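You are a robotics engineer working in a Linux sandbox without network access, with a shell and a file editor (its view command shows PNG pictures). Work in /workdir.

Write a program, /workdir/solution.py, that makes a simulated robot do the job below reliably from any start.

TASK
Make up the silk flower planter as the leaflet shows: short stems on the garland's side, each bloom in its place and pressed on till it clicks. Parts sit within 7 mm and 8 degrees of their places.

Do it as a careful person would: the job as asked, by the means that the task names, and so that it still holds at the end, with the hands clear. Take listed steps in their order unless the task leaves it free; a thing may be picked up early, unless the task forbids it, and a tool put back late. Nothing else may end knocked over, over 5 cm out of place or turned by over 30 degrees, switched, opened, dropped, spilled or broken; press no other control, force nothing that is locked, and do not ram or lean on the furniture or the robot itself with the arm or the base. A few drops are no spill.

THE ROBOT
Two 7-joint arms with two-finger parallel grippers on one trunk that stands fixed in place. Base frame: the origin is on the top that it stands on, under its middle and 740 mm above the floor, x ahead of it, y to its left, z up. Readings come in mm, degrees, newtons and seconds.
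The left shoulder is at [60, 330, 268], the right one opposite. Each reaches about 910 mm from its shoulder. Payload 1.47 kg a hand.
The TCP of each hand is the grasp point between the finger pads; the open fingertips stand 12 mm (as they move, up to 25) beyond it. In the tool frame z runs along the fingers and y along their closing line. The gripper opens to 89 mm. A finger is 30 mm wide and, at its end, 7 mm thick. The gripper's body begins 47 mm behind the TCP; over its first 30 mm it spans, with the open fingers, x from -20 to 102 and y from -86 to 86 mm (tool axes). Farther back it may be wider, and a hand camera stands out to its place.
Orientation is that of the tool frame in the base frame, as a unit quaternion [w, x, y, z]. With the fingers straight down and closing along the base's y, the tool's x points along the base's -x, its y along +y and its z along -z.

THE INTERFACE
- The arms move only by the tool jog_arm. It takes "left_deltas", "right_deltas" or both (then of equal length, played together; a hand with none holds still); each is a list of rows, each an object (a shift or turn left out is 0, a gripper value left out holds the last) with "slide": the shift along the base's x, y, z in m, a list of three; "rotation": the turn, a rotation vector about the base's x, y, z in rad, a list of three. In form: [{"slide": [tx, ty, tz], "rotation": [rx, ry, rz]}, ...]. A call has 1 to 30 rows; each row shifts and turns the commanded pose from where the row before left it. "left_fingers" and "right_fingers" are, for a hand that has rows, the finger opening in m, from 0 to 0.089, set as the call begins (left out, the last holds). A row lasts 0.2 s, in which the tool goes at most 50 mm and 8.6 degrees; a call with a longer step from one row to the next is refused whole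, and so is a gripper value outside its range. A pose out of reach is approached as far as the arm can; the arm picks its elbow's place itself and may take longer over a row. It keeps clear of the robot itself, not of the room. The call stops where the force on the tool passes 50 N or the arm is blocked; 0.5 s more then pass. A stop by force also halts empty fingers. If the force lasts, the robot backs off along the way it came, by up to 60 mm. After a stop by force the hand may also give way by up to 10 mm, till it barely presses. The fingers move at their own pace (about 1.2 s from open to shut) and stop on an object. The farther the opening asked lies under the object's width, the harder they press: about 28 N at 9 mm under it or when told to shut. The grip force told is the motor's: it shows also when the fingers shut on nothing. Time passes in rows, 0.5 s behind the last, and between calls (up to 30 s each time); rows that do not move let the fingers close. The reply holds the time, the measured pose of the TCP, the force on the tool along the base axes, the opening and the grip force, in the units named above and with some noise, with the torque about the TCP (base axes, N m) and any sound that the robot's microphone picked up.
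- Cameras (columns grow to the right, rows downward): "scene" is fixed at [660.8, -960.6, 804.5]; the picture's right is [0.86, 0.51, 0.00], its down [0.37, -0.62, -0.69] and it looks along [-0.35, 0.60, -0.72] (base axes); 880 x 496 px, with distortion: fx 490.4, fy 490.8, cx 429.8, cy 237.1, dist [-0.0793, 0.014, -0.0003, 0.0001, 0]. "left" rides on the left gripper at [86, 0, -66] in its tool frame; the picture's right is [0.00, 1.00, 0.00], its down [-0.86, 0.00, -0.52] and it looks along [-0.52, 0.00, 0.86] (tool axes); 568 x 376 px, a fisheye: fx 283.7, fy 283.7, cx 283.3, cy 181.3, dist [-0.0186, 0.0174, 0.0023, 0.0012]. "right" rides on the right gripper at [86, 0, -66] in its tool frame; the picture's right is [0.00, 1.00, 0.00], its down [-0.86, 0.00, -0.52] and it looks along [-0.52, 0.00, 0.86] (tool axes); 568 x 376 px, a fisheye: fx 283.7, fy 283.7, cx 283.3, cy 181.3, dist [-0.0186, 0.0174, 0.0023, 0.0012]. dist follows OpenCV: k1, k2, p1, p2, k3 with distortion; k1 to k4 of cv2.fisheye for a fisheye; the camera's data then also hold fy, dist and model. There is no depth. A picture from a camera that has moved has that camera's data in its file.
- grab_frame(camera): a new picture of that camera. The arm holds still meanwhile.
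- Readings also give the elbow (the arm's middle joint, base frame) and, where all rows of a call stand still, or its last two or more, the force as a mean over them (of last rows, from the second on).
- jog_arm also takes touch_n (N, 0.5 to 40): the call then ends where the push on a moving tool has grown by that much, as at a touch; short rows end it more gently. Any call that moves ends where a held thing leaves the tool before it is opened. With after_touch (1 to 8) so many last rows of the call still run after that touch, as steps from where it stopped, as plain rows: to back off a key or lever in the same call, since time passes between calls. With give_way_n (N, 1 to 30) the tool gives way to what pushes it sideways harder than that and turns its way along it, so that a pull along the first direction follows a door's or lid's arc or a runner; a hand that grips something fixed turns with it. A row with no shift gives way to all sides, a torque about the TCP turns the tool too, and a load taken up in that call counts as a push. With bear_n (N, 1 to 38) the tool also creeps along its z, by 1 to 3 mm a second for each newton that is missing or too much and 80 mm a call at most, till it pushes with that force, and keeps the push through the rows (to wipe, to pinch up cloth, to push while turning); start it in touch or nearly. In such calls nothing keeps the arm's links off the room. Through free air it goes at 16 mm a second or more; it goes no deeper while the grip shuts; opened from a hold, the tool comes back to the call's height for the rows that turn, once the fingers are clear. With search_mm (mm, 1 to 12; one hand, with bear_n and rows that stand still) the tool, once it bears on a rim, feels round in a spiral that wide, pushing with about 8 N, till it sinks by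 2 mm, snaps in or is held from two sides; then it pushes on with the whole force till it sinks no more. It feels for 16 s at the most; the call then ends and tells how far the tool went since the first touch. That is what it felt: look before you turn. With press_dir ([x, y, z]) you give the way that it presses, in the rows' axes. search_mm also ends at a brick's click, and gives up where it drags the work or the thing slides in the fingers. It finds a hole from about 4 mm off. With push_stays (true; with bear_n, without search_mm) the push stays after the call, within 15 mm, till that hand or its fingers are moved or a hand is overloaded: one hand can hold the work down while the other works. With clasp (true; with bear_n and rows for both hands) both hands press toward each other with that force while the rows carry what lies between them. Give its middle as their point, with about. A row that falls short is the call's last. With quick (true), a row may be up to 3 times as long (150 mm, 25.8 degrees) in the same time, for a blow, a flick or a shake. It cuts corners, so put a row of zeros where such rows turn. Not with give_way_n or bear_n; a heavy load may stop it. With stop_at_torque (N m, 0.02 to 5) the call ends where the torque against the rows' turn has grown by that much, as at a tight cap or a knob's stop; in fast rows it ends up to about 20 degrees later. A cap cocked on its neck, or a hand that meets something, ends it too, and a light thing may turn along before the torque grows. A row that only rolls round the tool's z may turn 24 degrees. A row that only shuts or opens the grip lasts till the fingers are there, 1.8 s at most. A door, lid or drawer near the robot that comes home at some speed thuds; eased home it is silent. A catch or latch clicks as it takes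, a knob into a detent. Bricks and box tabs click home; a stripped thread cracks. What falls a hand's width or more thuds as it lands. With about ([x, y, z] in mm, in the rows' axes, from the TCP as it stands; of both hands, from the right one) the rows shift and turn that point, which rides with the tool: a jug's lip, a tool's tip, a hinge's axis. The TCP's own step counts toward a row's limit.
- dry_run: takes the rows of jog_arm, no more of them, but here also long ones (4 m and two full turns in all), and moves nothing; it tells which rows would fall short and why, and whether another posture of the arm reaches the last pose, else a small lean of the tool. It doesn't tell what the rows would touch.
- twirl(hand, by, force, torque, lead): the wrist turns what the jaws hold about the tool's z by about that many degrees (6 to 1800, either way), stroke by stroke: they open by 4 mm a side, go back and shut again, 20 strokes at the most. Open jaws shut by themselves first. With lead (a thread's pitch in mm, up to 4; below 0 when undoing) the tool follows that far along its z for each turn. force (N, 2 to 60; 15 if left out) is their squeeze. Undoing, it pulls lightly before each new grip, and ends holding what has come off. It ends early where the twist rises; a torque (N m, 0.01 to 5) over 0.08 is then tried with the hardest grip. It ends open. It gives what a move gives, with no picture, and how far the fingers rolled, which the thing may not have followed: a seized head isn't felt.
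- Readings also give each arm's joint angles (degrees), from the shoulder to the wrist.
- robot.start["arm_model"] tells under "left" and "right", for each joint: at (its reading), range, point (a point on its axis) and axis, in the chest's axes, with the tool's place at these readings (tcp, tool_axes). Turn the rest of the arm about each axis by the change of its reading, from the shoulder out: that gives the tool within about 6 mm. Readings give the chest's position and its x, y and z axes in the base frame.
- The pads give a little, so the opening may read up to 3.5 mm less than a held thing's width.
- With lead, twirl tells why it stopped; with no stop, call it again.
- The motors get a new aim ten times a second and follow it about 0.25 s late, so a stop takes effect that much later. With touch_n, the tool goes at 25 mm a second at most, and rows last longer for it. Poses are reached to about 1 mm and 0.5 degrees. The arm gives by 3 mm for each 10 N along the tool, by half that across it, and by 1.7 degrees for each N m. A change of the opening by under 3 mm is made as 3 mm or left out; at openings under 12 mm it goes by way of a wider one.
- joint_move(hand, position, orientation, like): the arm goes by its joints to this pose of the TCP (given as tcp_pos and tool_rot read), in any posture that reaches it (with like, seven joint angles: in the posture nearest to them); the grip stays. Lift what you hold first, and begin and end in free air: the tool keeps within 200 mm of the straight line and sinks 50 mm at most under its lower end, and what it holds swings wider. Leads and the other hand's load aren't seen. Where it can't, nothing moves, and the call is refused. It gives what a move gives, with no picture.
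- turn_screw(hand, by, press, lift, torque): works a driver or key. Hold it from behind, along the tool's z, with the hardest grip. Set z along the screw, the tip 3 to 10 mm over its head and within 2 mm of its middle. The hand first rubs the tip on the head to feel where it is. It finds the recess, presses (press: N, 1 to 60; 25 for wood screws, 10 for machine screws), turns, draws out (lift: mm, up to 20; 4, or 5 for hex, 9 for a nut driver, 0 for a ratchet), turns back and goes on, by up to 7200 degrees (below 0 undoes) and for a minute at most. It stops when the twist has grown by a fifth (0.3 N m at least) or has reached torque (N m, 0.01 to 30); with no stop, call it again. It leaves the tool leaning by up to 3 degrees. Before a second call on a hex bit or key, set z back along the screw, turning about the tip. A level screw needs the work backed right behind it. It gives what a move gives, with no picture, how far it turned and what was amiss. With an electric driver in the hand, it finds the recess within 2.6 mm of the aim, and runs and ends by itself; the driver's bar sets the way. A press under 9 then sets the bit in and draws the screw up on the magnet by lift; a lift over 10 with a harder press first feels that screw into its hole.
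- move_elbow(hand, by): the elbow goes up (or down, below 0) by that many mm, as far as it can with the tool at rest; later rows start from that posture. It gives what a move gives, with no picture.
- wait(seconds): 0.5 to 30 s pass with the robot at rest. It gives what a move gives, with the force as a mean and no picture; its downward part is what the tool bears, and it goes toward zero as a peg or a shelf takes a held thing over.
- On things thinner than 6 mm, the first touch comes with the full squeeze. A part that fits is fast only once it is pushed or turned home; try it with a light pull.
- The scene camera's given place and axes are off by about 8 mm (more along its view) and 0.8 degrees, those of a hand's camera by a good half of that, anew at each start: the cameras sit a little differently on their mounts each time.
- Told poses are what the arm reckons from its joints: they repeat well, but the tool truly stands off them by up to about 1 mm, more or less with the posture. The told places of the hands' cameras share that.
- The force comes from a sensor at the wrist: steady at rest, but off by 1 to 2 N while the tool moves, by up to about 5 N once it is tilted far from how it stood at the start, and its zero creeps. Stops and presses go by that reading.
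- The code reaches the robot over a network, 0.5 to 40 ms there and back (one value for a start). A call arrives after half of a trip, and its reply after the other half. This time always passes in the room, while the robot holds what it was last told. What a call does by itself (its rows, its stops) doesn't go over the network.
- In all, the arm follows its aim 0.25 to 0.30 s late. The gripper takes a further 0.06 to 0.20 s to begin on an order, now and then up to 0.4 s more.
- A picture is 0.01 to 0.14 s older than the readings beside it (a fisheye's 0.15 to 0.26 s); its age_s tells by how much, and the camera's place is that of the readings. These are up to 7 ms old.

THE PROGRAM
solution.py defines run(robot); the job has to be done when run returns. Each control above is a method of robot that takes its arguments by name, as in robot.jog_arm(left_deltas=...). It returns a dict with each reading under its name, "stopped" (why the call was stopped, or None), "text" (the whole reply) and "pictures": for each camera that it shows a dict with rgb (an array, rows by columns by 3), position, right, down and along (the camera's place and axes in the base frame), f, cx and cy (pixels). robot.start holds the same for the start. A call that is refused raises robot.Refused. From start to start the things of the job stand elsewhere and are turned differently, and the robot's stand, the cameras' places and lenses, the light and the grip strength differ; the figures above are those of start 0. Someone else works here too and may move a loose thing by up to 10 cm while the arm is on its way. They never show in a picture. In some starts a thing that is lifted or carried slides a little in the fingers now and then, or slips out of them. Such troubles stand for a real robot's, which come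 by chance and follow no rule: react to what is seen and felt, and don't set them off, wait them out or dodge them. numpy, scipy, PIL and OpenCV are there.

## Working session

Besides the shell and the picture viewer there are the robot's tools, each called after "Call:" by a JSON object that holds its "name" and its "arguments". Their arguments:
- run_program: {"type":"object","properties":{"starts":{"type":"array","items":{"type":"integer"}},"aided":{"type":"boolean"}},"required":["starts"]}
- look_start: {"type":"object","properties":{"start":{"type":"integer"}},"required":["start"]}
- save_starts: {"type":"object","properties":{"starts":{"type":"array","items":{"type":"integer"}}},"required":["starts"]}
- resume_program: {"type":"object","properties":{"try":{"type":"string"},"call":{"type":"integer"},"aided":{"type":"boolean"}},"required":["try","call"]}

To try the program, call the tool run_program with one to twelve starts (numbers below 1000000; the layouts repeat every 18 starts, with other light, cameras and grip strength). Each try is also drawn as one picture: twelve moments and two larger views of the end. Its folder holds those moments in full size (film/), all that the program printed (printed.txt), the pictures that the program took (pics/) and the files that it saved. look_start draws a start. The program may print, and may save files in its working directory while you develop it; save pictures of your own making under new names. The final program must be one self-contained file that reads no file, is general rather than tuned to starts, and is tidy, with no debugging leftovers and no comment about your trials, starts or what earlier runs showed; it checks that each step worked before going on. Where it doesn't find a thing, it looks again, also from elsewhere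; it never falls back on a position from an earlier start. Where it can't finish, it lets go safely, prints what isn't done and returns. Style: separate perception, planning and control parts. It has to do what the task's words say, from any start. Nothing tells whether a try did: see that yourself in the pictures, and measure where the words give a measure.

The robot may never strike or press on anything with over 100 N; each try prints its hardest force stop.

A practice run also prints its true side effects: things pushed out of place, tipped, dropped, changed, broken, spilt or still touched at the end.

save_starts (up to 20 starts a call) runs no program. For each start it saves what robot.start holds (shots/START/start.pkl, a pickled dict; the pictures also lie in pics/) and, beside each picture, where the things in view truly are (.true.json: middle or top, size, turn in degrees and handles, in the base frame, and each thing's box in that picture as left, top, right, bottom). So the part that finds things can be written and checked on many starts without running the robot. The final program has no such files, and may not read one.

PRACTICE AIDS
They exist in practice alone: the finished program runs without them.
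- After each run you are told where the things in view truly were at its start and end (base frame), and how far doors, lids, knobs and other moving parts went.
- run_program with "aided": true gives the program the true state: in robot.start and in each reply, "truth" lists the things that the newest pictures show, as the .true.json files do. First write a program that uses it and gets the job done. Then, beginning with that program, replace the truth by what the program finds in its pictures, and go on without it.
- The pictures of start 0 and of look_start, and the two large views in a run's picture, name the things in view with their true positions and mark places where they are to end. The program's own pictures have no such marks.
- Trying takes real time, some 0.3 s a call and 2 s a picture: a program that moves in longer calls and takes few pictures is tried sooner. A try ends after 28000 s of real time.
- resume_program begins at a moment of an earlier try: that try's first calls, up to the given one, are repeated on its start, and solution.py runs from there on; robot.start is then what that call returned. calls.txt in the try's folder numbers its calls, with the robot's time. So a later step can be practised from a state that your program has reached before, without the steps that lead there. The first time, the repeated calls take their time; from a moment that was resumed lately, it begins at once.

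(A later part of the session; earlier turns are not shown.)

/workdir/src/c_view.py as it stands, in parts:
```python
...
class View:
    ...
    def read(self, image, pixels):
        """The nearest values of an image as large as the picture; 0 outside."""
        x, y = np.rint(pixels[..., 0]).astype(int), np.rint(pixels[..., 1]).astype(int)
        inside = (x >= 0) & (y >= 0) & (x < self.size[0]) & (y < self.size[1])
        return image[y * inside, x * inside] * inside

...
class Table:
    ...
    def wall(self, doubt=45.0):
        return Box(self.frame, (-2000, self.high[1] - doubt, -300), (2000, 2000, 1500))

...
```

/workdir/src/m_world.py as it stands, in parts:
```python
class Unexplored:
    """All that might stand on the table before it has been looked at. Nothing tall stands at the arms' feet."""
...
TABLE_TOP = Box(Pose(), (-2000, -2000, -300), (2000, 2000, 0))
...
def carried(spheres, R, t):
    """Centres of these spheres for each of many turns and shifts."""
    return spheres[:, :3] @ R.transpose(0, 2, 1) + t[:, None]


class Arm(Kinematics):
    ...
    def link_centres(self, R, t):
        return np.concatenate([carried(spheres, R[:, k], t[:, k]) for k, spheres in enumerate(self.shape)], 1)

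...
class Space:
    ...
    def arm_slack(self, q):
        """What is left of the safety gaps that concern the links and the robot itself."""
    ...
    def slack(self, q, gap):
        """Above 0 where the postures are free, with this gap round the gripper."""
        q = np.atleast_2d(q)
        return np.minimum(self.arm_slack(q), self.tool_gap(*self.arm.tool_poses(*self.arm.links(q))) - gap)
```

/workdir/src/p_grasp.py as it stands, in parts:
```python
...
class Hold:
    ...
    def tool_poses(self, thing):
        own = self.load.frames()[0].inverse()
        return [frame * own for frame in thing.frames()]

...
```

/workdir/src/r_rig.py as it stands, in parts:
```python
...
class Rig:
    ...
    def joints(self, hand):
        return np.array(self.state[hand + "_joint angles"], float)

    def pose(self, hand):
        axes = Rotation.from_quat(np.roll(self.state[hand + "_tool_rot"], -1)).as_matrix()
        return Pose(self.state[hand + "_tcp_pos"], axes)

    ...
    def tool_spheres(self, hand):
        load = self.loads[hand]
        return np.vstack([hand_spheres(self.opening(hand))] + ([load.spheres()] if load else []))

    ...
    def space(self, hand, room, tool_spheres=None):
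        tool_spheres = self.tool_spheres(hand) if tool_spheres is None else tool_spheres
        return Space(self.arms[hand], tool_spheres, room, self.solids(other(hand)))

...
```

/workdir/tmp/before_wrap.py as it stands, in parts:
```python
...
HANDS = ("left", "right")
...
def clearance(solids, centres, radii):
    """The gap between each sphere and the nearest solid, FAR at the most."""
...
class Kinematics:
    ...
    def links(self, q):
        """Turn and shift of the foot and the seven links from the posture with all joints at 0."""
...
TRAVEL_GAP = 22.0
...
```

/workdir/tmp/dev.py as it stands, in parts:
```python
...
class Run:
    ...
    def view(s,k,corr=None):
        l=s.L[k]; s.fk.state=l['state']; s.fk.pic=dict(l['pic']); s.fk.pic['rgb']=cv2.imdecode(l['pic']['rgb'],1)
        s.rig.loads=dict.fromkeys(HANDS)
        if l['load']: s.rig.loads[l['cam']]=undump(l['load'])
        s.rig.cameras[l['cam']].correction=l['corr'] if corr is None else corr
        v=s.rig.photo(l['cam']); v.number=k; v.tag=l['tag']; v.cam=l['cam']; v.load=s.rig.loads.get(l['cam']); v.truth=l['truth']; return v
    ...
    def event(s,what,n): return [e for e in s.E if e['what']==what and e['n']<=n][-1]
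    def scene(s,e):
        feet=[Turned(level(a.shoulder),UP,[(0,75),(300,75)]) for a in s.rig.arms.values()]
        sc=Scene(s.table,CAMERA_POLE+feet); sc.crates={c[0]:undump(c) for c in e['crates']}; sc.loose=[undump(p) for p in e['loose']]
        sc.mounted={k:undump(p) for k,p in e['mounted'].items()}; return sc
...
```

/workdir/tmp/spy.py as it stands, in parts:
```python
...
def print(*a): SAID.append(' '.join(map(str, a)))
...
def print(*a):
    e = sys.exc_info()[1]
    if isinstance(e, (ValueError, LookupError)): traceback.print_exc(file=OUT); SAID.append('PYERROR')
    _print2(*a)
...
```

Call:
{"name": "run_program", "arguments": {"starts": [60,61,62,63,64,65,66,67,68,69,70,71]}}

```text
start 60: the program ran to its end; ended at 976 s after 640 calls; force stops 0; side effects: none; picture: runs/033_start60/film.png
truly, at the start (base frame, mm): garland planter middle [380.0, -290.0, 26.0], turned -45.0 degrees; stem holder middle [445.0, -233.0, 31.0], turned -43.0 degrees; short stem middle [92.0, -223.0, 12.0], turned -27.0 degrees; long stem middle [384.0, -37.0, 11.0], turned -50.0 degrees; short stem middle [206.0, -352.0, 12.0], turned 162.0 degrees; long stem middle [570.0, -189.0, 8.0], turned 82.0 degrees; short stem middle [335.0, -422.0, 12.0], turned -121.0 degrees; long stem middle [334.0, 68.0, 11.0], turned 32.0 degrees; silk bloom middle [724.0, -484.0, 20.0], turned 125.0 degrees; silk bloom middle [561.0, -383.0, 30.0], turned 163.0 degrees; silk bloom middle [652.0, -577.0, 20.0], turned -100.0 degrees; silk bloom middle [447.0, -512.0, 20.0], turned -30.0 degrees; silk bloom middle [499.0, -564.0, 20.0], turned 171.0 degrees; silk bloom middle [567.0, -627.0, 20.0], turned -72.0 degrees; planter leaflet middle [666.0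, -73.0, 133.0], turned -38.0 degrees; stem block middle [202.0, -103.0, 18.0], turned -45.0 degrees
truly, at the end (base frame, mm): garland planter middle [381.0, -290.0, 26.0], turned -45.0 degrees; stem holder middle [381.0, -290.0, 39.0], turned -45.0 degrees; short stem middle [355.0, -281.0, 87.0], turned 102.0 degrees; long stem middle [344.0, -236.0, 115.0], turned -148.0 degrees; short stem middle [299.0, -223.0, 87.0], turned 36.0 degrees; long stem middle [403.0, -291.0, 115.0], turned 150.0 degrees; short stem middle [412.0, -341.0, 87.0], turned 103.0 degrees; long stem middle [463.0, -354.0, 115.0], turned -179.0 degrees; silk bloom middle [293.0, -225.0, 160.0], turned 58.0 degrees; silk bloom middle [470.0, -355.0, 215.0], turned 119.0 degrees; silk bloom middle [356.0, -286.0, 160.0], turned -129.0 degrees; silk bloom middle [407.0, -293.0, 215.0], turned -9.0 degrees; silk bloom middle [411.0, -346.0, 160.0], turned 67.0 degrees; silk bloom middle [348.0, -234.0, 215.0], turned -110.0 degrees
The planter is made up.

start 61: the program ran to its end; ended at 959 s after 645 calls; force stops 0; side effects: none; picture: runs/033_start61/film.png
truly, at the start (base frame, mm): garland planter middle [339.0, 269.0, 26.0], turned -135.0 degrees; stem holder middle [381.0, 45.0, 31.0], turned -132.0 degrees; short stem middle [393.0, 519.0, 12.0], turned -85.0 degrees; long stem middle [466.0, 232.0, 11.0], turned 43.0 degrees; short stem middle [676.0, 281.0, 12.0], turned -69.0 degrees; long stem middle [404.0, 197.0, 11.0], turned 51.0 degrees; short stem middle [293.0, 370.0, 12.0], turned -146.0 degrees; long stem middle [472.0, 569.0, 11.0], turned 59.0 degrees; silk bloom middle [80.0, 158.0, 20.0], turned 125.0 degrees; silk bloom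 middle [211.0, 128.0, 30.0], turned -156.0 degrees; silk bloom middle [45.0, 86.0, 20.0], turned -74.0 degrees; silk bloom middle [164.0, 223.0, 20.0], turned -49.0 degrees; silk bloom middle [247.0, 287.0, 20.0], turned 76.0 degrees; silk bloom middle [148.0, -79.0, 20.0], turned -141.0 degrees; planter leaflet middle [634.0, 45.0, 133.0], turned -141.0 degrees; bloom board middle [166.0, 67.0, 12.0], turned -135.0 degrees
truly, at the end (base frame, mm): garland planter middle [340.0, 268.0, 26.0], turned -135.0 degrees; stem holder middle [339.0, 268.0, 39.0], turned -135.0 degrees; short stem middle [343.0, 290.0, 87.0], turned -81.0 degrees; long stem middle [272.0, 185.0, 115.0], turned 150.0 degrees; short stem middle [402.0, 349.0, 87.0], turned -83.0 degrees; long stem middle [335.0, 247.0, 115.0], turned 93.0 degrees; short stem middle [287.0, 234.0, 87.0], turned -12.0 degrees; long stem middle [390.0, 301.0, 115.0], turned -178.0 degrees; silk bloom middle [401.0, 353.0, 160.0], turned -82.0 degrees; silk bloom middle [276.0, 183.0, 215.0], turned -133.0 degrees; silk bloom middle [342.0, 295.0, 160.0], turned 61.0 degrees; silk bloom middle [335.0, 242.0, 215.0], turned 50.0 degrees; silk bloom middle [283.0, 235.0, 160.0], turned 87.0 degrees; silk bloom middle [394.0, 301.0, 215.0], turned -76.0 degrees
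The planter is made up.

start 62: the program ran to its end; ended at 1069 s after 712 calls; force stops 0; side effects: none; picture: runs/033_start62/film.png
truly, at the start (base frame, mm): garland planter middle [368.0, -297.0, 26.0], turned -45.0 degrees; stem holder middle [448.0, -250.0, 31.0], turned 135.0 degrees; short stem middle [289.0, 4.0, 12.0], turned 16.0 degrees; long stem middle [195.0, 83.0, 11.0], turned -1.0 degrees; short stem middle [360.0, -75.0, 12.0], turned -45.0 degrees; long stem middle [248.0, -349.0, 8.0], turned -72.0 degrees; short stem middle [106.0, -223.0, 12.0], turned -63.0 degrees; long stem middle [518.0, -173.0, 11.0], turned -23.0 degrees; silk bloom middle [549.0, -602.0, 20.0], turned 162.0 degrees; silk bloom middle [491.0, -437.0, 30.0], turned 139.0 degrees; silk bloom middle [623.0, -530.0, 30.0], turned -148.0 degrees; silk bloom middle [327.0, -402.0, 17.0], turned 56.0 degrees; silk bloom middle [652.0, -392.0, 20.0], turned 142.0 degrees; silk bloom middle [619.0, -289.0, 20.0], turned -30.0 degrees; planter leaflet middle [573.0, 0.0, 133.0], turned -46.0 degrees; bloom board middle [580.0, -476.0, 12.0], turned -47.0 degrees
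truly, at the end (base frame, mm): garland planter middle [368.0, -297.0, 26.0], turned -45.0 degrees; stem holder middle [368.0, -296.0, 39.0], turned 135.0 degrees; short stem middle [401.0, -348.0, 87.0], turned 74.0 degrees; long stem middle [450.0, -360.0, 115.0], turned -180.0 degrees; short stem middle [343.0, -288.0, 87.0], turned 59.0 degrees; long stem middle [331.0, -237.0, 115.0], turned 134.0 degrees; short stem middle [287.0, -232.0, 87.0], turned 14.0 degrees; long stem middle [392.0, -301.0, 115.0], turned -149.0 degrees; silk bloom middle [283.0, -234.0, 160.0], turned 20.0 degrees; silk bloom middle [334.0, -240.0, 215.0], turned 170.0 degrees; silk bloom middle [339.0, -291.0, 160.0], turned 6.0 degrees; silk bloom middle [398.0, -298.0, 215.0], turned 7.0 degrees; silk bloom middle [398.0, -353.0, 160.0], turned -112.0 degrees; silk bloom middle [457.0, -361.0, 215.0], turned -150.0 degrees
Trouble: the purple bloom is no longer where it was seen. | The planter is made up.

start 63: the program ran to its end; ended at 1250 s after 833 calls; force stops 0; side effects: none; picture: runs/033_start63/film.png
truly, at the start (base frame, mm): garland planter middle [278.0, -348.0, 26.0], turned 68.0 degrees; stem holder middle [475.0, -244.0, 31.0], turned -43.0 degrees; short stem middle [115.0, -69.0, 66.0], turned -43.0 degrees; long stem middle [133.0, 89.0, 11.0], turned 4.0 degrees; short stem middle [141.0, -208.0, 12.0], turned -65.0 degrees; long stem middle [298.0, 39.0, 8.0], turned -117.0 degrees; short stem middle [205.0, -154.0, 66.0], turned -43.0 degrees; long stem middle [342.0, 20.0, 11.0], turned -144.0 degrees; silk bloom middle [636.0, -368.0, 20.0], turned 147.0 degrees; silk bloom middle [393.0, -444.0, 20.0], turned -118.0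 degrees; silk bloom middle [513.0, -463.0, 30.0], turned -88.0 degrees; silk bloom middle [509.0, -594.0, 20.0], turned 7.0 degrees; silk bloom middle [697.0, -493.0, 20.0], turned -160.0 degrees; silk bloom middle [670.0, -584.0, 20.0], turned -106.0 degrees; planter leaflet middle [622.0, -35.0, 133.0], turned -49.0 degrees; bloom board middle [582.0, -502.0, 12.0], turned -50.0 degrees
truly, at the end (base frame, mm): garland planter middle [275.0, -347.0, 26.0], turned 68.0 degrees; stem holder middle [274.0, -346.0, 39.0], turned -111.0 degrees; short stem middle [280.0, -376.0, 87.0], turned -126.0 degrees; long stem middle [294.0, -245.0, 115.0], turned -150.0 degrees; short stem middle [253.0, -455.0, 87.0], turned -78.0 degrees; long stem middle [235.0, -403.0, 115.0], turned -140.0 degrees; short stem middle [314.0, -298.0, 87.0], turned -79.0 degrees; long stem middle [264.0, -324.0, 115.0], turned -131.0 degrees; silk bloom middle [253.0, -453.0, 160.0], turned 170.0 degrees; silk bloom middle [240.0, -401.0, 215.0], turned 2.0 degrees; silk bloom middle [284.0, -373.0, 160.0], turned -111.0 degrees; silk bloom middle [267.0, -321.0, 215.0], turned 14.0 degrees; silk bloom middle [313.0, -294.0, 160.0], turned 96.0 degrees; silk bloom middle [298.0, -243.0, 215.0], turned 157.0 degrees
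Trouble: the short stem sticks 11 mm above its place. | Trouble: the right arm was stopped on its way: stopped (right hand): the held thing left the tool; the commanded pose is now the measured one. | Trouble: the fingers closed to 32 mm on the red bloom. | The planter is made up.

start 64: the program ran to its end; ended at 1047 s after 705 calls; force stops 0; side effects: none; picture: runs/033_start64/film.png
truly, at the start (base frame, mm): garland planter middle [339.0, 269.0, 26.0], turned -135.0 degrees; stem holder middle [417.0, 191.0, 31.0], turned -135.0 degrees; short stem middle [316.0, 448.0, 12.0], turned 91.0 degrees; long stem middle [597.0, 453.0, 94.0], turned -135.0 degrees; short stem middle [705.0, 389.0, 9.0], turned -16.0 degrees; long stem middle [539.0, 329.0, 8.0], turned -84.0 degrees; short stem middle [481.0, 593.0, 12.0], turned -94.0 degrees; long stem middle [441.0, 108.0, 11.0], turned 19.0 degrees; silk bloom middle [184.0, 59.0, 30.0], turned -7.0 degrees; silk bloom middle [330.0, 35.0, 20.0], turned -175.0 degrees; silk bloom middle [88.0, 163.0, 20.0], turned 173.0 degrees; silk bloom middle [262.0, 334.0, 20.0], turned -32.0 degrees; silk bloom middle [239.0, -16.0, 20.0], turned 128.0 degrees; silk bloom middle [97.0, 1.0, 30.0], turned 150.0 degrees; stem block middle [534.0, 435.0, 18.0], turned -135.0 degrees; planter leaflet middle [643.0, 68.0, 133.0], turned -134.0 degrees
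truly, at the end (base frame, mm): garland planter middle [340.0, 268.0, 26.0], turned -135.0 degrees; stem holder middle [339.0, 268.0, 39.0], turned -135.0 degrees; short stem middle [399.0, 350.0, 87.0], turned -144.0 degrees; long stem middle [335.0, 245.0, 115.0], turned 90.0 degrees; short stem middle [338.0, 292.0, 87.0], turned -161.0 degrees; long stem middle [272.0, 179.0, 115.0], turned -152.0 degrees; short stem middle [279.0, 234.0, 87.0], turned -155.0 degrees; long stem middle [392.0, 301.0, 115.0], turned 161.0 degrees; silk bloom middle [403.0, 353.0, 160.0], turned 166.0 degrees; silk bloom middle [277.0, 179.0, 215.0], turned -122.0 degrees; silk bloom middle [340.0, 293.0, 160.0], turned -30.0 degrees; silk bloom middle [334.0, 239.0, 215.0], turned -135.0 degrees; silk bloom middle [283.0, 236.0, 160.0], turned -144.0 degrees; silk bloom middle [398.0, 298.0, 215.0], turned -172.0 degrees
Trouble: the left arm was stopped: stopped in row 2 (left hand): the held thing left the tool; the commanded pose is now the measured one. | The planter is made up.

start 65: the program ran to its end; ended at 982 s after 636 calls; force stops 0; side effects: none; picture: runs/033_start65/film.png
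truly, at the start (base frame, mm): garland planter middle [393.0, -293.0, 26.0], turned -46.0 degrees; stem holder middle [451.0, -214.0, 31.0], turned -41.0 degrees; short stem middle [91.0, -205.0, 12.0], turned -75.0 degrees; long stem middle [187.0, 34.0, 11.0], turned -173.0 degrees; short stem middle [384.0, -32.0, 12.0], turned 54.0 degrees; long stem middle [234.0, -313.0, 11.0], turned -28.0 degrees; short stem middle [226.0, -172.0, 66.0], turned -45.0 degrees; long stem middle [253.0, -43.0, 11.0], turned 126.0 degrees; silk bloom middle [579.0, -624.0, 20.0], turned 15.0 degrees; silk bloom middle [580.0, -380.0, 20.0], turned 94.0 degrees; silk bloom middle [390.0, -465.0, 20.0], turned 87.0 degrees; silk bloom middle [292.0, -403.0, 20.0], turned 168.0 degrees; silk bloom middle [677.0, -412.0, 20.0], turned 81.0 degrees; silk bloom middle [648.0, -544.0, 20.0], turned -123.0 degrees; planter leaflet middle [605.0, -36.0, 133.0], turned -45.0 degrees; stem block middle [202.0, -103.0, 18.0], turned -45.0 degrees
truly, at the end (base frame, mm): garland planter middle [394.0, -292.0, 26.0], turned -46.0 degrees; stem holder middle [394.0, -293.0, 39.0], turned -46.0 degrees; short stem middle [313.0, -228.0, 87.0], turned 1.0 degrees; long stem middle [359.0, -236.0, 115.0], turned -170.0 degrees; short stem middle [428.0, -346.0, 87.0], turned 63.0 degrees; long stem middle [474.0, -357.0, 115.0], turned 179.0 degrees; short stem middle [364.0, -286.0, 87.0], turned 136.0 degrees; long stem middle [416.0, -299.0, 115.0], turned -151.0 degrees; silk bloom middle [425.0, -351.0, 160.0], turned 172.0 degrees; silk bloom middle [366.0, -235.0, 215.0], turned 64.0 degrees; silk bloom middle [366.0, -290.0, 160.0], turned -26.0 degrees; silk bloom middle [420.0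, -297.0, 215.0], turned -124.0 degrees; silk bloom middle [307.0, -227.0, 160.0], turned -52.0 degrees; silk bloom middle [479.0, -357.0, 215.0], turned -86.0 degrees
The planter is made up.

start 66: the program ran to its end; ended at 936 s after 624 calls; force stops 0; side effects: none; picture: runs/033_start66/film.png
truly, at the start (base frame, mm): garland planter middle [343.0, 252.0, 26.0], turned -138.0 degrees; stem holder middle [425.0, 188.0, 31.0], turned -136.0 degrees; short stem middle [419.0, 555.0, 12.0], turned 134.0 degrees; long stem middle [597.0, 453.0, 94.0], turned -135.0 degrees; short stem middle [681.0, 527.0, 12.0], turned -15.0 degrees; long stem middle [617.0, 337.0, 8.0], turned -40.0 degrees; short stem middle [344.0, 410.0, 12.0], turned -171.0 degrees; long stem middle [649.0, 329.0, 13.0], turned 50.0 degrees; silk bloom middle [342.0, 18.0, 20.0], turned 142.0 degrees; silk bloom middle [209.0, 245.0, 20.0], turned -130.0 degrees; silk bloom middle [292.0, 61.0, 20.0], turned 131.0 degrees; silk bloom middle [249.0, -40.0, 20.0], turned 56.0 degrees; silk bloom middle [78.0, 124.0, 20.0], turned -2.0 degrees; silk bloom middle [121.0, 201.0, 20.0], turned 90.0 degrees; planter leaflet middle [673.0, 108.0, 133.0], turned -146.0 degrees; stem block middle [534.0, 435.0, 18.0], turned -135.0 degrees
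truly, at the end (base frame, mm): garland planter middle [344.0, 252.0, 26.0], turned -139.0 degrees; stem holder middle [342.0, 252.0, 39.0], turned -139.0 degrees; short stem middle [410.0, 329.0, 87.0], turned -92.0 degrees; long stem middle [400.0, 278.0, 115.0], turned -83.0 degrees; short stem middle [286.0, 218.0, 87.0], turned -66.0 degrees; long stem middle [276.0, 175.0, 115.0], turned 77.0 degrees; short stem middle [345.0, 274.0, 87.0], turned -128.0 degrees; long stem middle [333.0, 228.0, 115.0], turned 150.0 degrees; silk bloom middle [410.0, 334.0, 160.0], turned -110.0 degrees; silk bloom middle [275.0, 171.0, 215.0], turned 125.0 degrees; silk bloom middle [347.0, 278.0, 160.0], turned -57.0 degrees; silk bloom middle [337.0, 226.0, 215.0], turned 139.0 degrees; silk bloom middle [284.0, 223.0, 160.0], turned 164.0 degrees; silk bloom middle [400.0, 282.0, 215.0], turned 158.0 degrees
The planter is made up.

start 67: the program ran to its end; ended at 632 s after 377 calls; force stops 0; side effects: none; picture: runs/033_start67/film.png
truly, at the start (base frame, mm): garland planter middle [368.0, -297.0, 26.0], turned -45.0 degrees; stem holder middle [434.0, -226.0, 31.0], turned -43.0 degrees; short stem middle [255.0, 36.0, 9.0], turned -36.0 degrees; long stem middle [144.0, -135.0, 39.0], turned -135.0 degrees; short stem middle [245.0, -299.0, 12.0], turned -28.0 degrees; long stem middle [336.0, 0.0, 8.0], turned 56.0 degrees; short stem middle [84.0, -201.0, 12.0], turned 130.0 degrees; long stem middle [159.0, -268.0, 8.0], turned -167.0 degrees; silk bloom middle [496.0, -508.0, 20.0], turned 4.0 degrees; silk bloom middle [670.0, -426.0, 20.0], turned 147.0 degrees; silk bloom middle [501.0, -406.0, 30.0], turned 135.0 degrees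; silk bloom middle [343.0, -416.0, 20.0], turned -40.0 degrees; silk bloom middle [558.0, -602.0, 20.0], turned 152.0 degrees; silk bloom middle [581.0, -315.0, 20.0], turned 36.0 degrees; bloom board middle [569.0, -470.0, 12.0], turned -45.0 degrees; stem block middle [202.0, -103.0, 18.0], turned -45.0 degrees
truly, at the end (base frame, mm): garland planter middle [368.0, -297.0, 26.0], turned -45.0 degrees; stem holder middle [369.0, -297.0, 39.0], turned -45.0 degrees; short stem middle [341.0, -289.0, 87.0], turned 128.0 degrees; long stem middle [340.0, -239.0, 115.0], turned 35.0 degrees; short stem middle [403.0, -349.0, 87.0], turned 76.0 degrees; long stem middle [391.0, -302.0, 115.0], turned -163.0 degrees; short stem middle [81.0, -203.0, 9.0], turned 45.0 degrees; long stem middle [452.0, -365.0, 115.0], turned -117.0 degrees; silk bloom middle [496.0, -508.0, 20.0], turned 4.0 degrees; silk bloom middle [670.0, -426.0, 20.0], turned 147.0 degrees; silk bloom middle [501.0, -406.0, 30.0], turned 135.0 degrees; silk bloom middle [343.0, -416.0, 20.0], turned -40.0 degrees; silk bloom middle [558.0, -602.0, 20.0], turned 152.0 degrees; silk bloom middle [581.0, -315.0, 20.0], turned 36.0 degrees; stem block middle [202.0, -103.0, 18.0], turned -45.0 degrees
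ble: the right arm finds no free way. | Trouble: the left arm finds no free way. | Trouble: the right arm finds no free way. | Trouble: the left arm finds no free way. | Trouble: the right arm finds no free way. | Trouble: the left arm finds no free way. | Trouble: the right arm finds no free way. | The hand stays where it is: the left arm finds no free way. | Not done: short, red, white, red, yellow, purple, yellow.

start 68: the program ran to its end; ended at 1018 s after 664 calls; force stops 0; side effects: none; picture: runs/033_start68/film.png
truly, at the start (base frame, mm): garland planter middle [389.0, -307.0, 26.0], turned 134.0 degrees; stem holder middle [384.0, -104.0, 31.0], turned -60.0 degrees; short stem middle [119.0, -159.0, 9.0], turned 66.0 degrees; long stem middle [18.0, -135.0, 8.0], turned 1.0 degrees; short stem middle [197.0, -390.0, 9.0], turned 155.0 degrees; long stem middle [204.0, 36.0, 11.0], turned 134.0 degrees; short stem middle [250.0, -441.0, 9.0], turned -131.0 degrees; long stem middle [525.0, -227.0, 11.0], turned -167.0 degrees; silk bloom middle [605.0, -636.0, 20.0], turned -89.0 degrees; silk bloom middle [554.0, -313.0, 20.0], turned 154.0 degrees; silk bloom middle [677.0, -414.0, 20.0], turned 78.0 degrees; silk bloom middle [696.0, -499.0, 20.0], turned -46.0 degrees; silk bloom middle [414.0, -465.0, 20.0], turned 61.0 degrees; silk bloom middle [513.0, -468.0, 30.0], turned 105.0 degrees; planter leaflet middle [544.0, 36.0, 133.0], turned -45.0 degrees; bloom board middle [569.0, -470.0, 12.0], turned -45.0 degrees
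truly, at the end (base frame, mm): garland planter middle [389.0, -306.0, 26.0], turned 135.0 degrees; stem holder middle [387.0, -306.0, 39.0], turned -45.0 degrees; short stem middle [468.0, -371.0, 87.0], turned -165.0 degrees; long stem middle [300.0, -244.0, 115.0], turned -168.0 degrees; short stem middle [417.0, -314.0, 87.0], turned -56.0 degrees; long stem middle [418.0, -365.0, 115.0], turned -159.0 degrees; short stem middle [352.0, -246.0, 87.0], turned 124.0 degrees; long stem middle [357.0, -304.0, 115.0], turned -150.0 degrees; silk bloom middle [473.0, -370.0, 160.0], turned -178.0 degrees; silk bloom middle [424.0, -364.0, 215.0], turned 154.0 degrees; silk bloom middle [416.0, -310.0, 160.0], turned 19.0 degrees; silk bloom middle [361.0, -302.0, 215.0], turned 144.0 degrees; silk bloom middle [356.0, -250.0, 160.0], turned 174.0 degrees; silk bloom middle [307.0, -243.0, 215.0], turned -164.0 degrees
The planter is made up.

start 69: the program ran to its end; ended at 1018 s after 664 calls; force stops 0; side effects: none; picture: runs/033_start69/film.png
truly, at the start (base frame, mm): garland planter middle [331.0, 255.0, 26.0], turned -133.0 degrees; stem holder middle [417.0, 191.0, 31.0], turned -135.0 degrees; short stem middle [539.0, 306.0, 12.0], turned 80.0 degrees; long stem middle [601.0, 279.0, 11.0], turned -147.0 degrees; short stem middle [678.0, 452.0, 9.0], turned 135.0 degrees; long stem middle [646.0, 372.0, 8.0], turned 142.0 degrees; short stem middle [472.0, 556.0, 12.0], turned 31.0 degrees; long stem middle [305.0, 464.0, 11.0], turned -165.0 degrees; silk bloom middle [273.0, 69.0, 20.0], turned -15.0 degrees; silk bloom middle [260.0, -24.0, 20.0], turned 177.0 degrees; silk bloom middle [100.0, -70.0, 20.0], turned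 -70.0 degrees; silk bloom middle [33.0, 88.0, 20.0], turned -61.0 degrees; silk bloom middle [400.0, 69.0, 20.0], turned 68.0 degrees; silk bloom middle [174.0, 246.0, 20.0], turned -120.0 degrees; planter leaflet middle [580.0, 36.0, 133.0], turned -137.0 degrees; stem block middle [534.0, 435.0, 18.0], turned -135.0 degrees
truly, at the end (base frame, mm): garland planter middle [332.0, 256.0, 26.0], turned -133.0 degrees; stem holder middle [331.0, 255.0, 39.0], turned -134.0 degrees; short stem middle [275.0, 216.0, 87.0], turned -102.0 degrees; long stem middle [381.0, 290.0, 115.0], turned 173.0 degrees; short stem middle [331.0, 278.0, 87.0], turned -144.0 degrees; long stem middle [324.0, 230.0, 115.0], turned 162.0 degrees; short stem middle [393.0, 338.0, 87.0], turned -82.0 degrees; long stem middle [271.0, 172.0, 115.0], turned 96.0 degrees; silk bloom middle [393.0, 344.0, 160.0], turned 106.0 degrees; silk bloom middle [386.0, 289.0, 215.0], turned -131.0 degrees; silk bloom middle [334.0, 280.0, 160.0], turned 116.0 degrees; silk bloom middle [328.0, 229.0, 215.0], turned -98.0 degrees; silk bloom middle [275.0, 220.0, 160.0], turned 152.0 degrees; silk bloom middle [274.0, 166.0, 215.0], turned -37.0 degrees
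The planter is made up.

start 70: the program ran to its end; ended at 1068 s after 720 calls; force stops 0; side effects: none; picture: runs/033_start70/film.png
truly, at the start (base frame, mm): garland planter middle [339.0, 269.0, 26.0], turned -135.0 degrees; stem holder middle [397.0, 185.0, 31.0], turned -134.0 degrees; short stem middle [278.0, 334.0, 12.0], turned 59.0 degrees; long stem middle [438.0, 553.0, 14.0], turned -122.0 degrees; short stem middle [373.0, 547.0, 9.0], turned 12.0 degrees; long stem middle [553.0, 409.0, 94.0], turned -135.0 degrees; short stem middle [529.0, 173.0, 12.0], turned 60.0 degrees; long stem middle [635.0, 330.0, 11.0], turned -170.0 degrees; silk bloom middle [216.0, 126.0, 30.0], turned -132.0 degrees; silk bloom middle [167.0, 226.0, 20.0], turned -55.0 degrees; silk bloom middle [297.0, 38.0, 20.0], turned 66.0 degrees; silk bloom middle [114.0, 148.0, 20.0], turned 129.0 degrees; silk bloom middle [187.0, -61.0, 20.0], turned 58.0 degrees; silk bloom middle [79.0, 81.0, 20.0], turned -78.0 degrees; planter leaflet middle [618.0, 27.0, 133.0], turned -140.0 degrees; stem block middle [534.0, 435.0, 18.0], turned -135.0 degrees
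truly, at the end (base frame, mm): garland planter middle [341.0, 267.0, 26.0], turned -136.0 degrees; stem holder middle [339.0, 267.0, 39.0], turned -136.0 degrees; short stem middle [286.0, 230.0, 87.0], turned -57.0 degrees; long stem middle [399.0, 301.0, 115.0], turned 10.0 degrees; short stem middle [341.0, 289.0, 87.0], turned -124.0 degrees; long stem middle [274.0, 177.0, 114.0], turned -116.0 degrees; short stem middle [404.0, 347.0, 87.0], turned -77.0 degrees; long stem middle [332.0, 244.0, 115.0], turned 146.0 degrees; silk bloom middle [403.0, 352.0, 160.0], turned 25.0 degrees; silk bloom middle [395.0, 300.0, 215.0], turned 59.0 degrees; silk bloom middle [344.0, 293.0, 160.0], turned -151.0 degrees; silk bloom middle [335.0, 242.0, 215.0], turned 161.0 degrees; silk bloom middle [284.0, 234.0, 160.0], turned 163.0 degrees; silk bloom middle [276.0, 178.0, 215.0], turned -105.0 degrees
Trouble: the red bloom does not click. | The planter is made up.

start 71: the program ran to its end; ended at 1079 s after 711 calls; force stops 0; side effects: none; picture: runs/033_start71/film.png
truly, at the start (base frame, mm): garland planter middle [336.0, 252.0, 26.0], turned -132.0 degrees; stem holder middle [417.0, 191.0, 31.0], turned -135.0 degrees; short stem middle [335.0, 515.0, 12.0], turned 144.0 degrees; long stem middle [585.0, 322.0, 11.0], turned 174.0 degrees; short stem middle [628.0, 417.0, 12.0], turned 58.0 degrees; long stem middle [411.0, 575.0, 11.0], turned 44.0 degrees; short stem middle [215.0, 295.0, 12.0], turned 27.0 degrees; long stem middle [483.0, 147.0, 11.0], turned -103.0 degrees; silk bloom middle [129.0, 176.0, 20.0], turned -34.0 degrees; silk bloom middle [125.0, 77.0, 30.0], turned -132.0 degrees; silk bloom middle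 [235.0, 20.0, 17.0], turned 10.0 degrees; silk bloom middle [311.0, 1.0, 20.0], turned -72.0 degrees; silk bloom middle [385.0, 52.0, 20.0], turned 116.0 degrees; silk bloom middle [184.0, -65.0, 20.0], turned 123.0 degrees; planter leaflet middle [572.0, 36.0, 133.0], turned -135.0 degrees; stem block middle [534.0, 435.0, 18.0], turned -135.0 degrees
truly, at the end (base frame, mm): garland planter middle [337.0, 251.0, 26.0], turned -133.0 degrees; stem holder middle [337.0, 252.0, 39.0], turned -133.0 degrees; short stem middle [286.0, 217.0, 87.0], turned 3.0 degrees; long stem middle [388.0, 288.0, 115.0], turned 175.0 degrees; short stem middle [340.0, 273.0, 87.0], turned -78.0 degrees; long stem middle [274.0, 164.0, 115.0], turned 166.0 degrees; short stem middle [394.0, 335.0, 87.0], turned -112.0 degrees; long stem middle [330.0, 229.0, 115.0], turned 134.0 degrees; silk bloom middle [281.0, 217.0, 160.0], turned 147.0 degrees; silk bloom middle [280.0, 162.0, 215.0], turned -161.0 degrees; silk bloom middle [339.0, 278.0, 160.0], turned 24.0 degrees; silk bloom middle [333.0, 225.0, 215.0], turned -4.0 degrees; silk bloom middle [396.0, 339.0, 160.0], turned -3.0 degrees; silk bloom middle [395.0, 289.0, 215.0], turned 166.0 degrees
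Trouble: the short stem is no longer where it was seen. | The planter is made up.
```

```bash
cd /workdir && cut -c1-230 runs/033_start67/log.txt | grep -v "jog" | tail -50; tail -30 runs/033_start67/calls.txt | cut -c1-200
```

```text
[214  353s c 48] holder 
[219  362s c 48] load dfoot [-0.2  0.2  0.5] dang 0.5 | 
[230  377s c 48] stem stands 1 
[230  377s c 50] PLAN right short [ 244.2 -297.5   16.6] -> [ 401.3 -353.4   86.9] mount True cost 5+35+40 open 26
[239  392s c 51] restudy short moved [-0.3 -0.1  0.3] 
[249  414s c 53] picked right short [ 243.9 -297.7   16.9] -> [ 401.3 -353.4   86.9] mount True cost 5+36+40 open 26 w 7.9
[257  426s c 53] load dfoot [-0.1  0.  -0.1] dang 0.3 | 
[257  426s c 53] holder 
[262  433s c 53] load dfoot [0.1 0.1 0.3] dang 0.2 | 
[275  450s c 54] stem stands 4 
[275  450s c 58] PLAN right short [252.1  38.5  10.9] -> [ 342.6 -293.8   87. ] mount True cost 13+51+42 open 26
[278  461s c 59] dev 26 [ 62.  -1.  -3. 136.  17.  45.  26.] [35.7, -0.9, 23.8, 135.7, 18.2, 44.7, 25.9]
[283  465s c 59] restudy short moved [-0.3 -0.3  1.1] 
[294  485s c 61] picked right short [251.8  38.2  12. ] -> [ 342.6 -293.8   87. ] mount True cost 5+47+43 open 26 w 7.9
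[303  496s c 61] load dfoot [ 0.3 -0.3  0. ] dang 0.3 | 
[303  496s c 61] holder 
[307  502s c 62] load dfoot [ 0.1 -0.   0.1] dang 0.1 | 
[318  518s c 62] stem stands 2 
[318  518s c 67] PLAN left short [  84.8 -200.2   16.4] -> [ 283.7 -233.7   86.7] mount True cost 15+37+44 open 26
[328  536s c 68] restudy short moved [ 0.8 -1.8  1.1] 
[328  536s c 70] picked None w 88.9
[328  536s c 79] PLAN right short [  85.6 -202.    17.5] -> [ 283.7 -233.7   86.7] mount True cost 94+47+11 open 26
[329  549s c 79] REFUSED joint_move it found no way there; nothing moved [ 43. -48.   0. 100.   0.  37.  85.] [ 53.6 -19.8   6.  110.9  11.6  38.1  85.1]
[339  564s c 79] restudy short moved [-1.4  1.  -1.2] 
[347  581s c 83] TROUBLE the fingers closed to 0 mm on the short stem ['advance', 'pick', 'grip']
[355  591s c 85] TROUBLE the right arm finds no free way ['run', 'survey', 'sweep', 'go_to_any', 'travel']
[355  591s c 86] TROUBLE the right arm finds no free way ['run', 'survey', 'sweep', 'go_to_any', 'travel']
[355  591s c 88] TROUBLE the right arm finds no free way ['run', 'survey', 'sweep', 'go_to_any', 'travel']
[355  591s c 89] stock 1 views; unseen ['short', 'red', 'red', 'white', 'yellow', 'yellow', 'purple'] | holder[369,-297,39] leaflet[672,-138,132] planter[369,-297,26] block[202,-102,18] board[205,-93,5] long[455,-359,115] long[396
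[355  591s c 91] TROUBLE the right arm finds no free way ['run', 'survey', 'use', 'park', 'travel']
[357  600s c 93] TROUBLE the left arm finds no free way ['run', 'survey', 'use', 'park', 'travel']
[362  604s c 95] TROUBLE the right arm finds no free way ['run', 'survey', 'sweep', 'go_to_any', 'travel']
[362  604s c 96] TROUBLE the right arm finds no free way ['run', 'survey', 'sweep', 'go_to_any', 'travel']
[362  604s c 98] TROUBLE the right arm finds no free way ['run', 'survey', 'sweep', 'go_to_any', 'travel']
[362  604s c 99] stock 1 views; unseen ['short', 'red', 'red', 'white', 'yellow', 'yellow', 'purple'] | holder[369,-297,39] leaflet[672,-138,132] planter[369,-297,26] block[202,-102,18] board[205,-93,5] long[455,-359,115] long[396
[362  604s c101] TROUBLE the right arm finds no free way ['run', 'survey', 'use', 'park', 'travel']
[364  614s c103] TROUBLE the left arm finds no free way ['run', 'survey', 'use', 'park', 'travel']
[369  618s c105] TROUBLE the right arm finds no free way ['run', 'survey', 'sweep', 'go_to_any', 'travel']
[369  618s c106] TROUBLE the right arm finds no free way ['run', 'survey', 'sweep', 'go_to_any', 'travel']
[369  618s c108] TROUBLE the right arm finds no free way ['run', 'survey', 'sweep', 'go_to_any', 'travel']
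[369  618s c109] stock 1 views; unseen ['short', 'red', 'red', 'white', 'yellow', 'yellow', 'purple'] | holder[369,-297,39] leaflet[672,-138,132] planter[369,-297,26] block[202,-102,18] board[205,-93,5] long[455,-359,115] long[396
[369  618s c111] TROUBLE the right arm finds no free way ['run', 'survey', 'use', 'park', 'travel']
[371  628s c113] TROUBLE the left arm finds no free way ['run', 'survey', 'use', 'park', 'travel']
[376  632s c114] TROUBLE the right arm finds no free way ['run', 'survey', 'sweep', 'go_to_any', 'travel']
[376  632s c116] TROUBLE the right arm finds no free way ['run', 'survey', 'sweep', 'go_to_any', 'travel']
[376  632s c118] TROUBLE the right arm finds no free way ['run', 'survey', 'sweep', 'go_to_any', 'travel']
[376  632s c119] stock 1 views; unseen ['short', 'red', 'red', 'white', 'yellow', 'yellow', 'purple'] | holder[369,-297,39] leaflet[672,-138,132] planter[369,-297,26] block[202,-102,18] board[205,-93,5] long[455,-359,115] long[396
[376  632s c120] TROUBLE the right arm finds no free way ['run', 'survey', 'use', 'park', 'travel']
[376  632s c122] TROUBLE the left arm finds no free way ['run', 'run', 'finish', 'park', 'travel']
[376  632s c122] end; pictures 83
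347 580.6 s jog_arm
348 583.8 s jog_arm
349 584.8 s wait
350 584.8 s grab_frame
351 586.6 s joint_move
352 587.9 s joint_move
353 589.7 s jog_arm
354 590.7 s wait
355 590.8 s grab_frame
356 599.9 s wait
357 599.9 s grab_frame
358 602.5 s wait
359 602.5 s grab_frame
360 603.4 s jog_arm
361 604.5 s wait
362 604.5 s grab_frame
363 613.7 s wait
364 613.7 s grab_frame
365 616.3 s wait
366 616.3 s grab_frame
367 617.2 s jog_arm
368 618.2 s wait
369 618.2 s grab_frame
370 627.7 s wait
371 627.7 s grab_frame
372 630.2 s wait
373 630.2 s grab_frame
374 631.1 s jog_arm
375 632.2 s wait
376 632.2 s grab_frame
```

View /workdir/runs/033_start67/film.png

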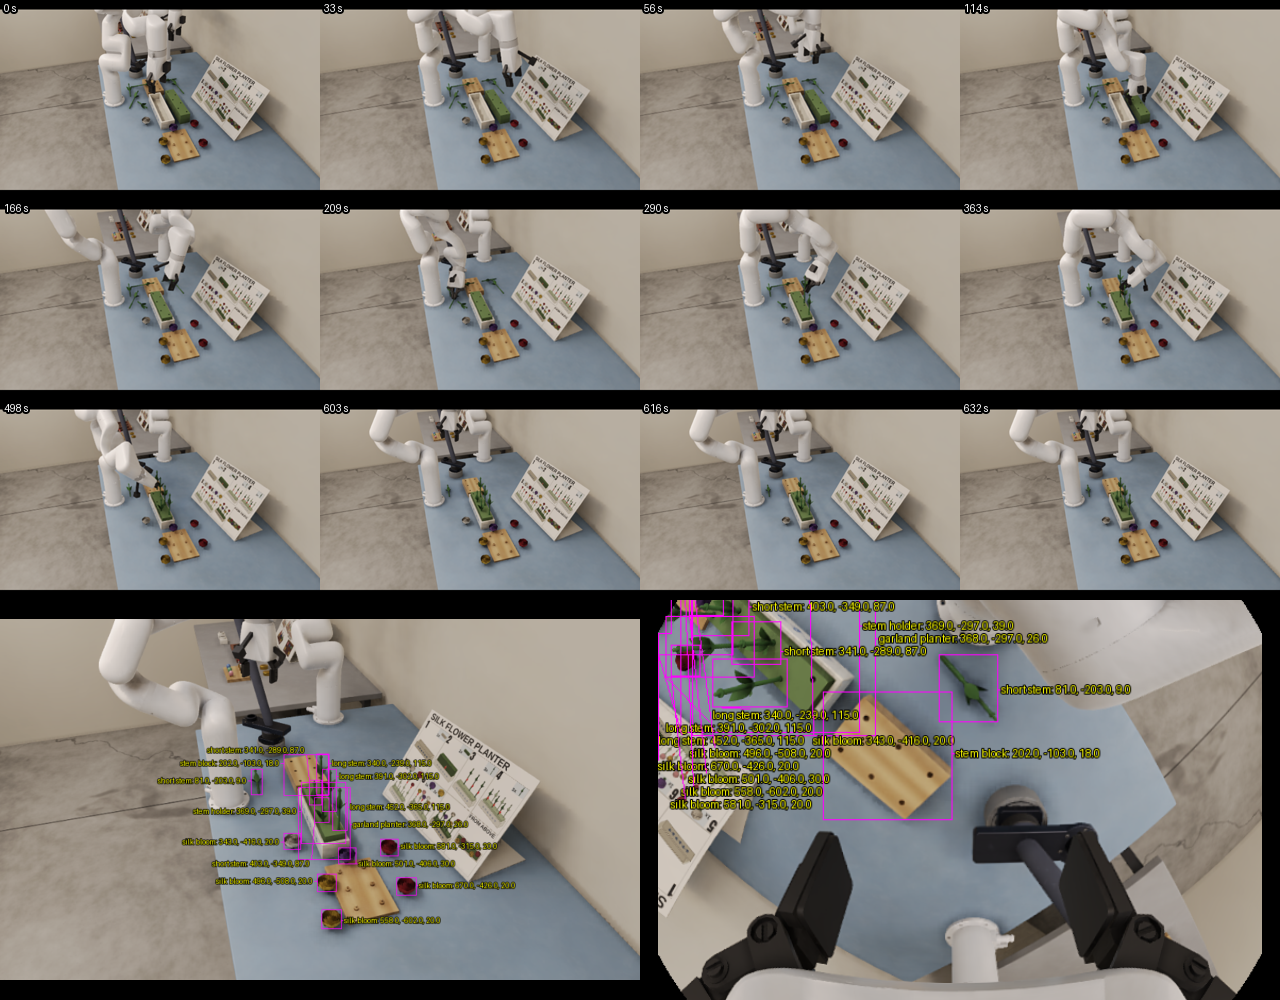

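```bash
cd /workdir && cat tmp/t2.py; cat > tmp/t10.py <<'EOF'
exec(open('/workdir/tmp/dev.py').read())
R=Run('033_start67')
for m in R.D['moves'][-12:]: print(m['n'],m['hand'],m['ok'],np.round(m['like']),m['q'])
k=len(R.L)-1; v=R.view(k); rig=R.rig
for h in HANDS: print(h,rig.joints(h),rig.pose(h).p,rig.pose(h).R[:,2])
e=R.event('stock',400); sc=R.scene(e)
room=[sc.table.wall(),TABLE_TOP,Unexplored(sc.table,rig.shoulders)]
def parts(space,q):
    arm=space.arm; q=np.atleast_2d(q)
    Rr,t=arm.links(q); p,tool_R=arm.tool_poses(Rr,t); links,radii=arm.link_centres(Rr,t),arm.link_radii; moving=arm.link_of>=2
    tool=carried(space.tool_spheres,tool_R,p)
    for nm,S in [('room%d'%i,[s]) for i,s in enumerate(space.room)]+[('robot%d'%i,[s]) for i,s in enumerate(space.robot)]:
        g=clearance(S,links[:,moving],radii[moving])[0]; print('  ',nm,'links %.0f (link %d)'%(g.min(),arm.link_of[moving][g.argmin()]),'tool %.0f'%clearance(S,tool,space.tool_spheres[:,3]).min())
    print('  slack',space.arm_slack(q),space.slack(q,TRAVEL_GAP))
for h in HANDS:
    print(h); parts(rig.space(h,room),rig.joints(h))
EOF
python3 tmp/t10.py
```

```text
exec(open("/workdir/tmp/p2.py").read().split("\nif __name")[0])
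def jobof(name,what,n):
    global shown
    R=Run(name); e=R.event(what,n); l=R.L[R.at(e['n'])]
    R.fk.start=dict(l['state'],arm_model=R.D['model']); R.fk.Refused=KeyError
    job=Job(R.fk); job.scene=R.scene(e); job.surveyed=True
    return R,e,job
def seq(job,n=4):
    global shown
    keep=shown
    shown=lambda views,points,*a,**k: np.full((1,*points.shape[:-1]),TABLE,np.uint8)
    sc=job.scene
    for _ in range(n):
        t0=time.time(); step=sc.open_steps()[0]
        try: hole,p=job.choose(step)
        except Trouble as e: print('  FAIL',e,'%.0fs'%(time.time()-t0)); break
        print('  ',p.hand,p.thing.kind,p.thing.middle,'lean %.0f'%p.thing.lean,'->',p.place.middle,'lean %.0f'%p.place.lean,p.mounting,'%.0f+%.0f+%.0f'%(p.hold.cost,p.pick.cost,p.put.cost),'%.0fs'%(time.time()-t0))
        if p.mounting: break
        sc.remove(p.thing); sc.add(p.place)
    shown=keep
if __name__=='__main__':
    R,e,job=jobof('025_start43','plan',600); print([(t.kind,t.middle.round(),round(t.lean)) for t in job.scene.loose], job.scene.open_steps()[0]); seq(job)
    R=Run('025_start40'); e=[e for e in R.E if e['what']=='stock'][1]; e0=R.event('plan',e['n'])
    R,e0,job=jobof('025_start40','plan',e['n']); sc=job.scene; del sc.crates['holder']
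    sc.take_stock(R.views(e['views'])); print([(t.kind,t.middle.round(),round(t.lean)) for t in sc.things()]); seq(job)
328 left True [ 54. -20.   6. 111.  11.  38.  85.] {'left': [65.6, 8.9, 11.0, 120.8, 22.5, 39.6, 85.4], 'right': [40.0, -49.4, 0.1, 79.7, -1.0, 46.6, 36.3]}
329 left False [ 43. -48.   0. 100.   0.  37.  85.] {'left': [53.6, -19.8, 6.0, 110.9, 11.6, 38.1, 85.1], 'right': [39.9, -49.4, 0.1, 79.7, -1.0, 46.6, 36.4]}
329 left True [ 48. -34.   3. 105.   6.  38.  85.] {'left': [53.6, -19.8, 6.0, 110.9, 11.6, 38.1, 85.1], 'right': [39.9, -49.4, 0.1, 79.7, -1.0, 46.6, 36.4]}
330 left True [ 43. -48.   0. 100.   0.  37.  85.] {'left': [48.7, -33.9, 2.6, 105.5, 5.6, 37.8, 85.4], 'right': [39.9, -49.4, 0.1, 79.7, -1.0, 46.6, 36.4]}
331 right True [ 60. -54.  -5. 126.  -6.  63. -47.] {'left': [40.6, -48.6, 0.6, 100.6, 2.4, 37.1, 84.0], 'right': [40.0, -49.4, 0.1, 79.8, -1.0, 46.5, 36.3]}
332 right True [  81.  -58.  -10.  173.  -11.   79. -131.] {'left': [40.6, -48.4, 0.6, 100.5, 2.4, 37.1, 84.0], 'right': [60.8, -54.1, -4.9, 126.4, -6.2, 63.1, -47.2]}
335 right True [ 64. -58.  -4. 173.  -1.  82. -43.] {'left': [40.6, -48.4, 0.6, 100.5, 2.4, 37.1, 84.0], 'right': [80.5, -58.7, -9.6, 172.8, -10.9, 79.5, -131.3]}
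336 right True [ 48. -58.   1. 173.   8.  84.  46.] {'left': [40.6, -48.4, 0.6, 100.5, 2.4, 37.1, 84.0], 'right': [63.4, -58.0, -3.3, 172.9, -0.6, 81.9, -43.1]}
340 right True [ 69. -60.  29. 155.   6.  84.  97.] {'left': [40.6, -48.4, 0.6, 100.5, 2.4, 37.1, 84.0], 'right': [46.1, -58.5, 3.0, 173.4, 9.5, 84.5, 44.7]}
341 right True [ 69. -43.  53. 165.  10.  73. 157.] {'left': [40.6, -48.4, 0.6, 100.5, 2.4, 37.1, 84.0], 'right': [70.1, -59.5, 27.9, 154.7, 5.4, 84.3, 98.3]}
350 right True [ 71. -57.  33. 153.   7.  82. 120.] {'left': [40.6, -48.4, 0.6, 100.5, 2.4, 37.1, 84.0], 'right': [67.8, -44.7, 54.6, 164.9, 11.9, 73.8, 155.8]}
351 right True [ 38. -60.  17. 134.  12. 110. 140.] {'left': [40.5, -48.4, 0.6, 100.5, 2.4, 37.1, 84.0], 'right': [68.8, -58.3, 34.4, 152.9, 8.7, 81.8, 118.4]}
left [ 40.6 -48.4   0.6 100.5   2.4  37.1  84. ] [268.9 137.5 852.7] [ 0.74 -0.67  0.02]
right [ 39.8 -60.   16.7 133.9  11.1 109.5 140.9] [  97.9 -173.1  365.1] [-0.   -0.11 -0.99]
left
   room0 links 45 (link 2) tool 45
   room1 links 45 (link 2) tool 45
   room2 links -5 (link 2) tool 45
   robot0 links 45 (link 2) tool 45
   robot1 links 45 (link 2) tool 45
   robot2 links 45 (link 2) tool 45
   robot3 links 45 (link 2) tool 45
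   robot4 links 45 (link 2) tool 45
   robot5 links 45 (link 2) tool 45
   robot6 links 45 (link 2) tool 45
  slack [-27.] [-27.]
right
   room0 links 45 (link 2) tool 45
   room1 links 45 (link 2) tool 45
   room2 links -4 (link 2) tool 45
   robot0 links 45 (link 2) tool 45
   robot1 links 45 (link 2) tool 45
   robot2 links 45 (link 2) tool 45
   robot3 links 45 (link 2) tool 45
   robot4 links 45 (link 2) tool 45
   robot5 links 45 (link 2) tool 45
   robot6 links 45 (link 2) tool 45
  slack [-25.5] [-25.5]
```

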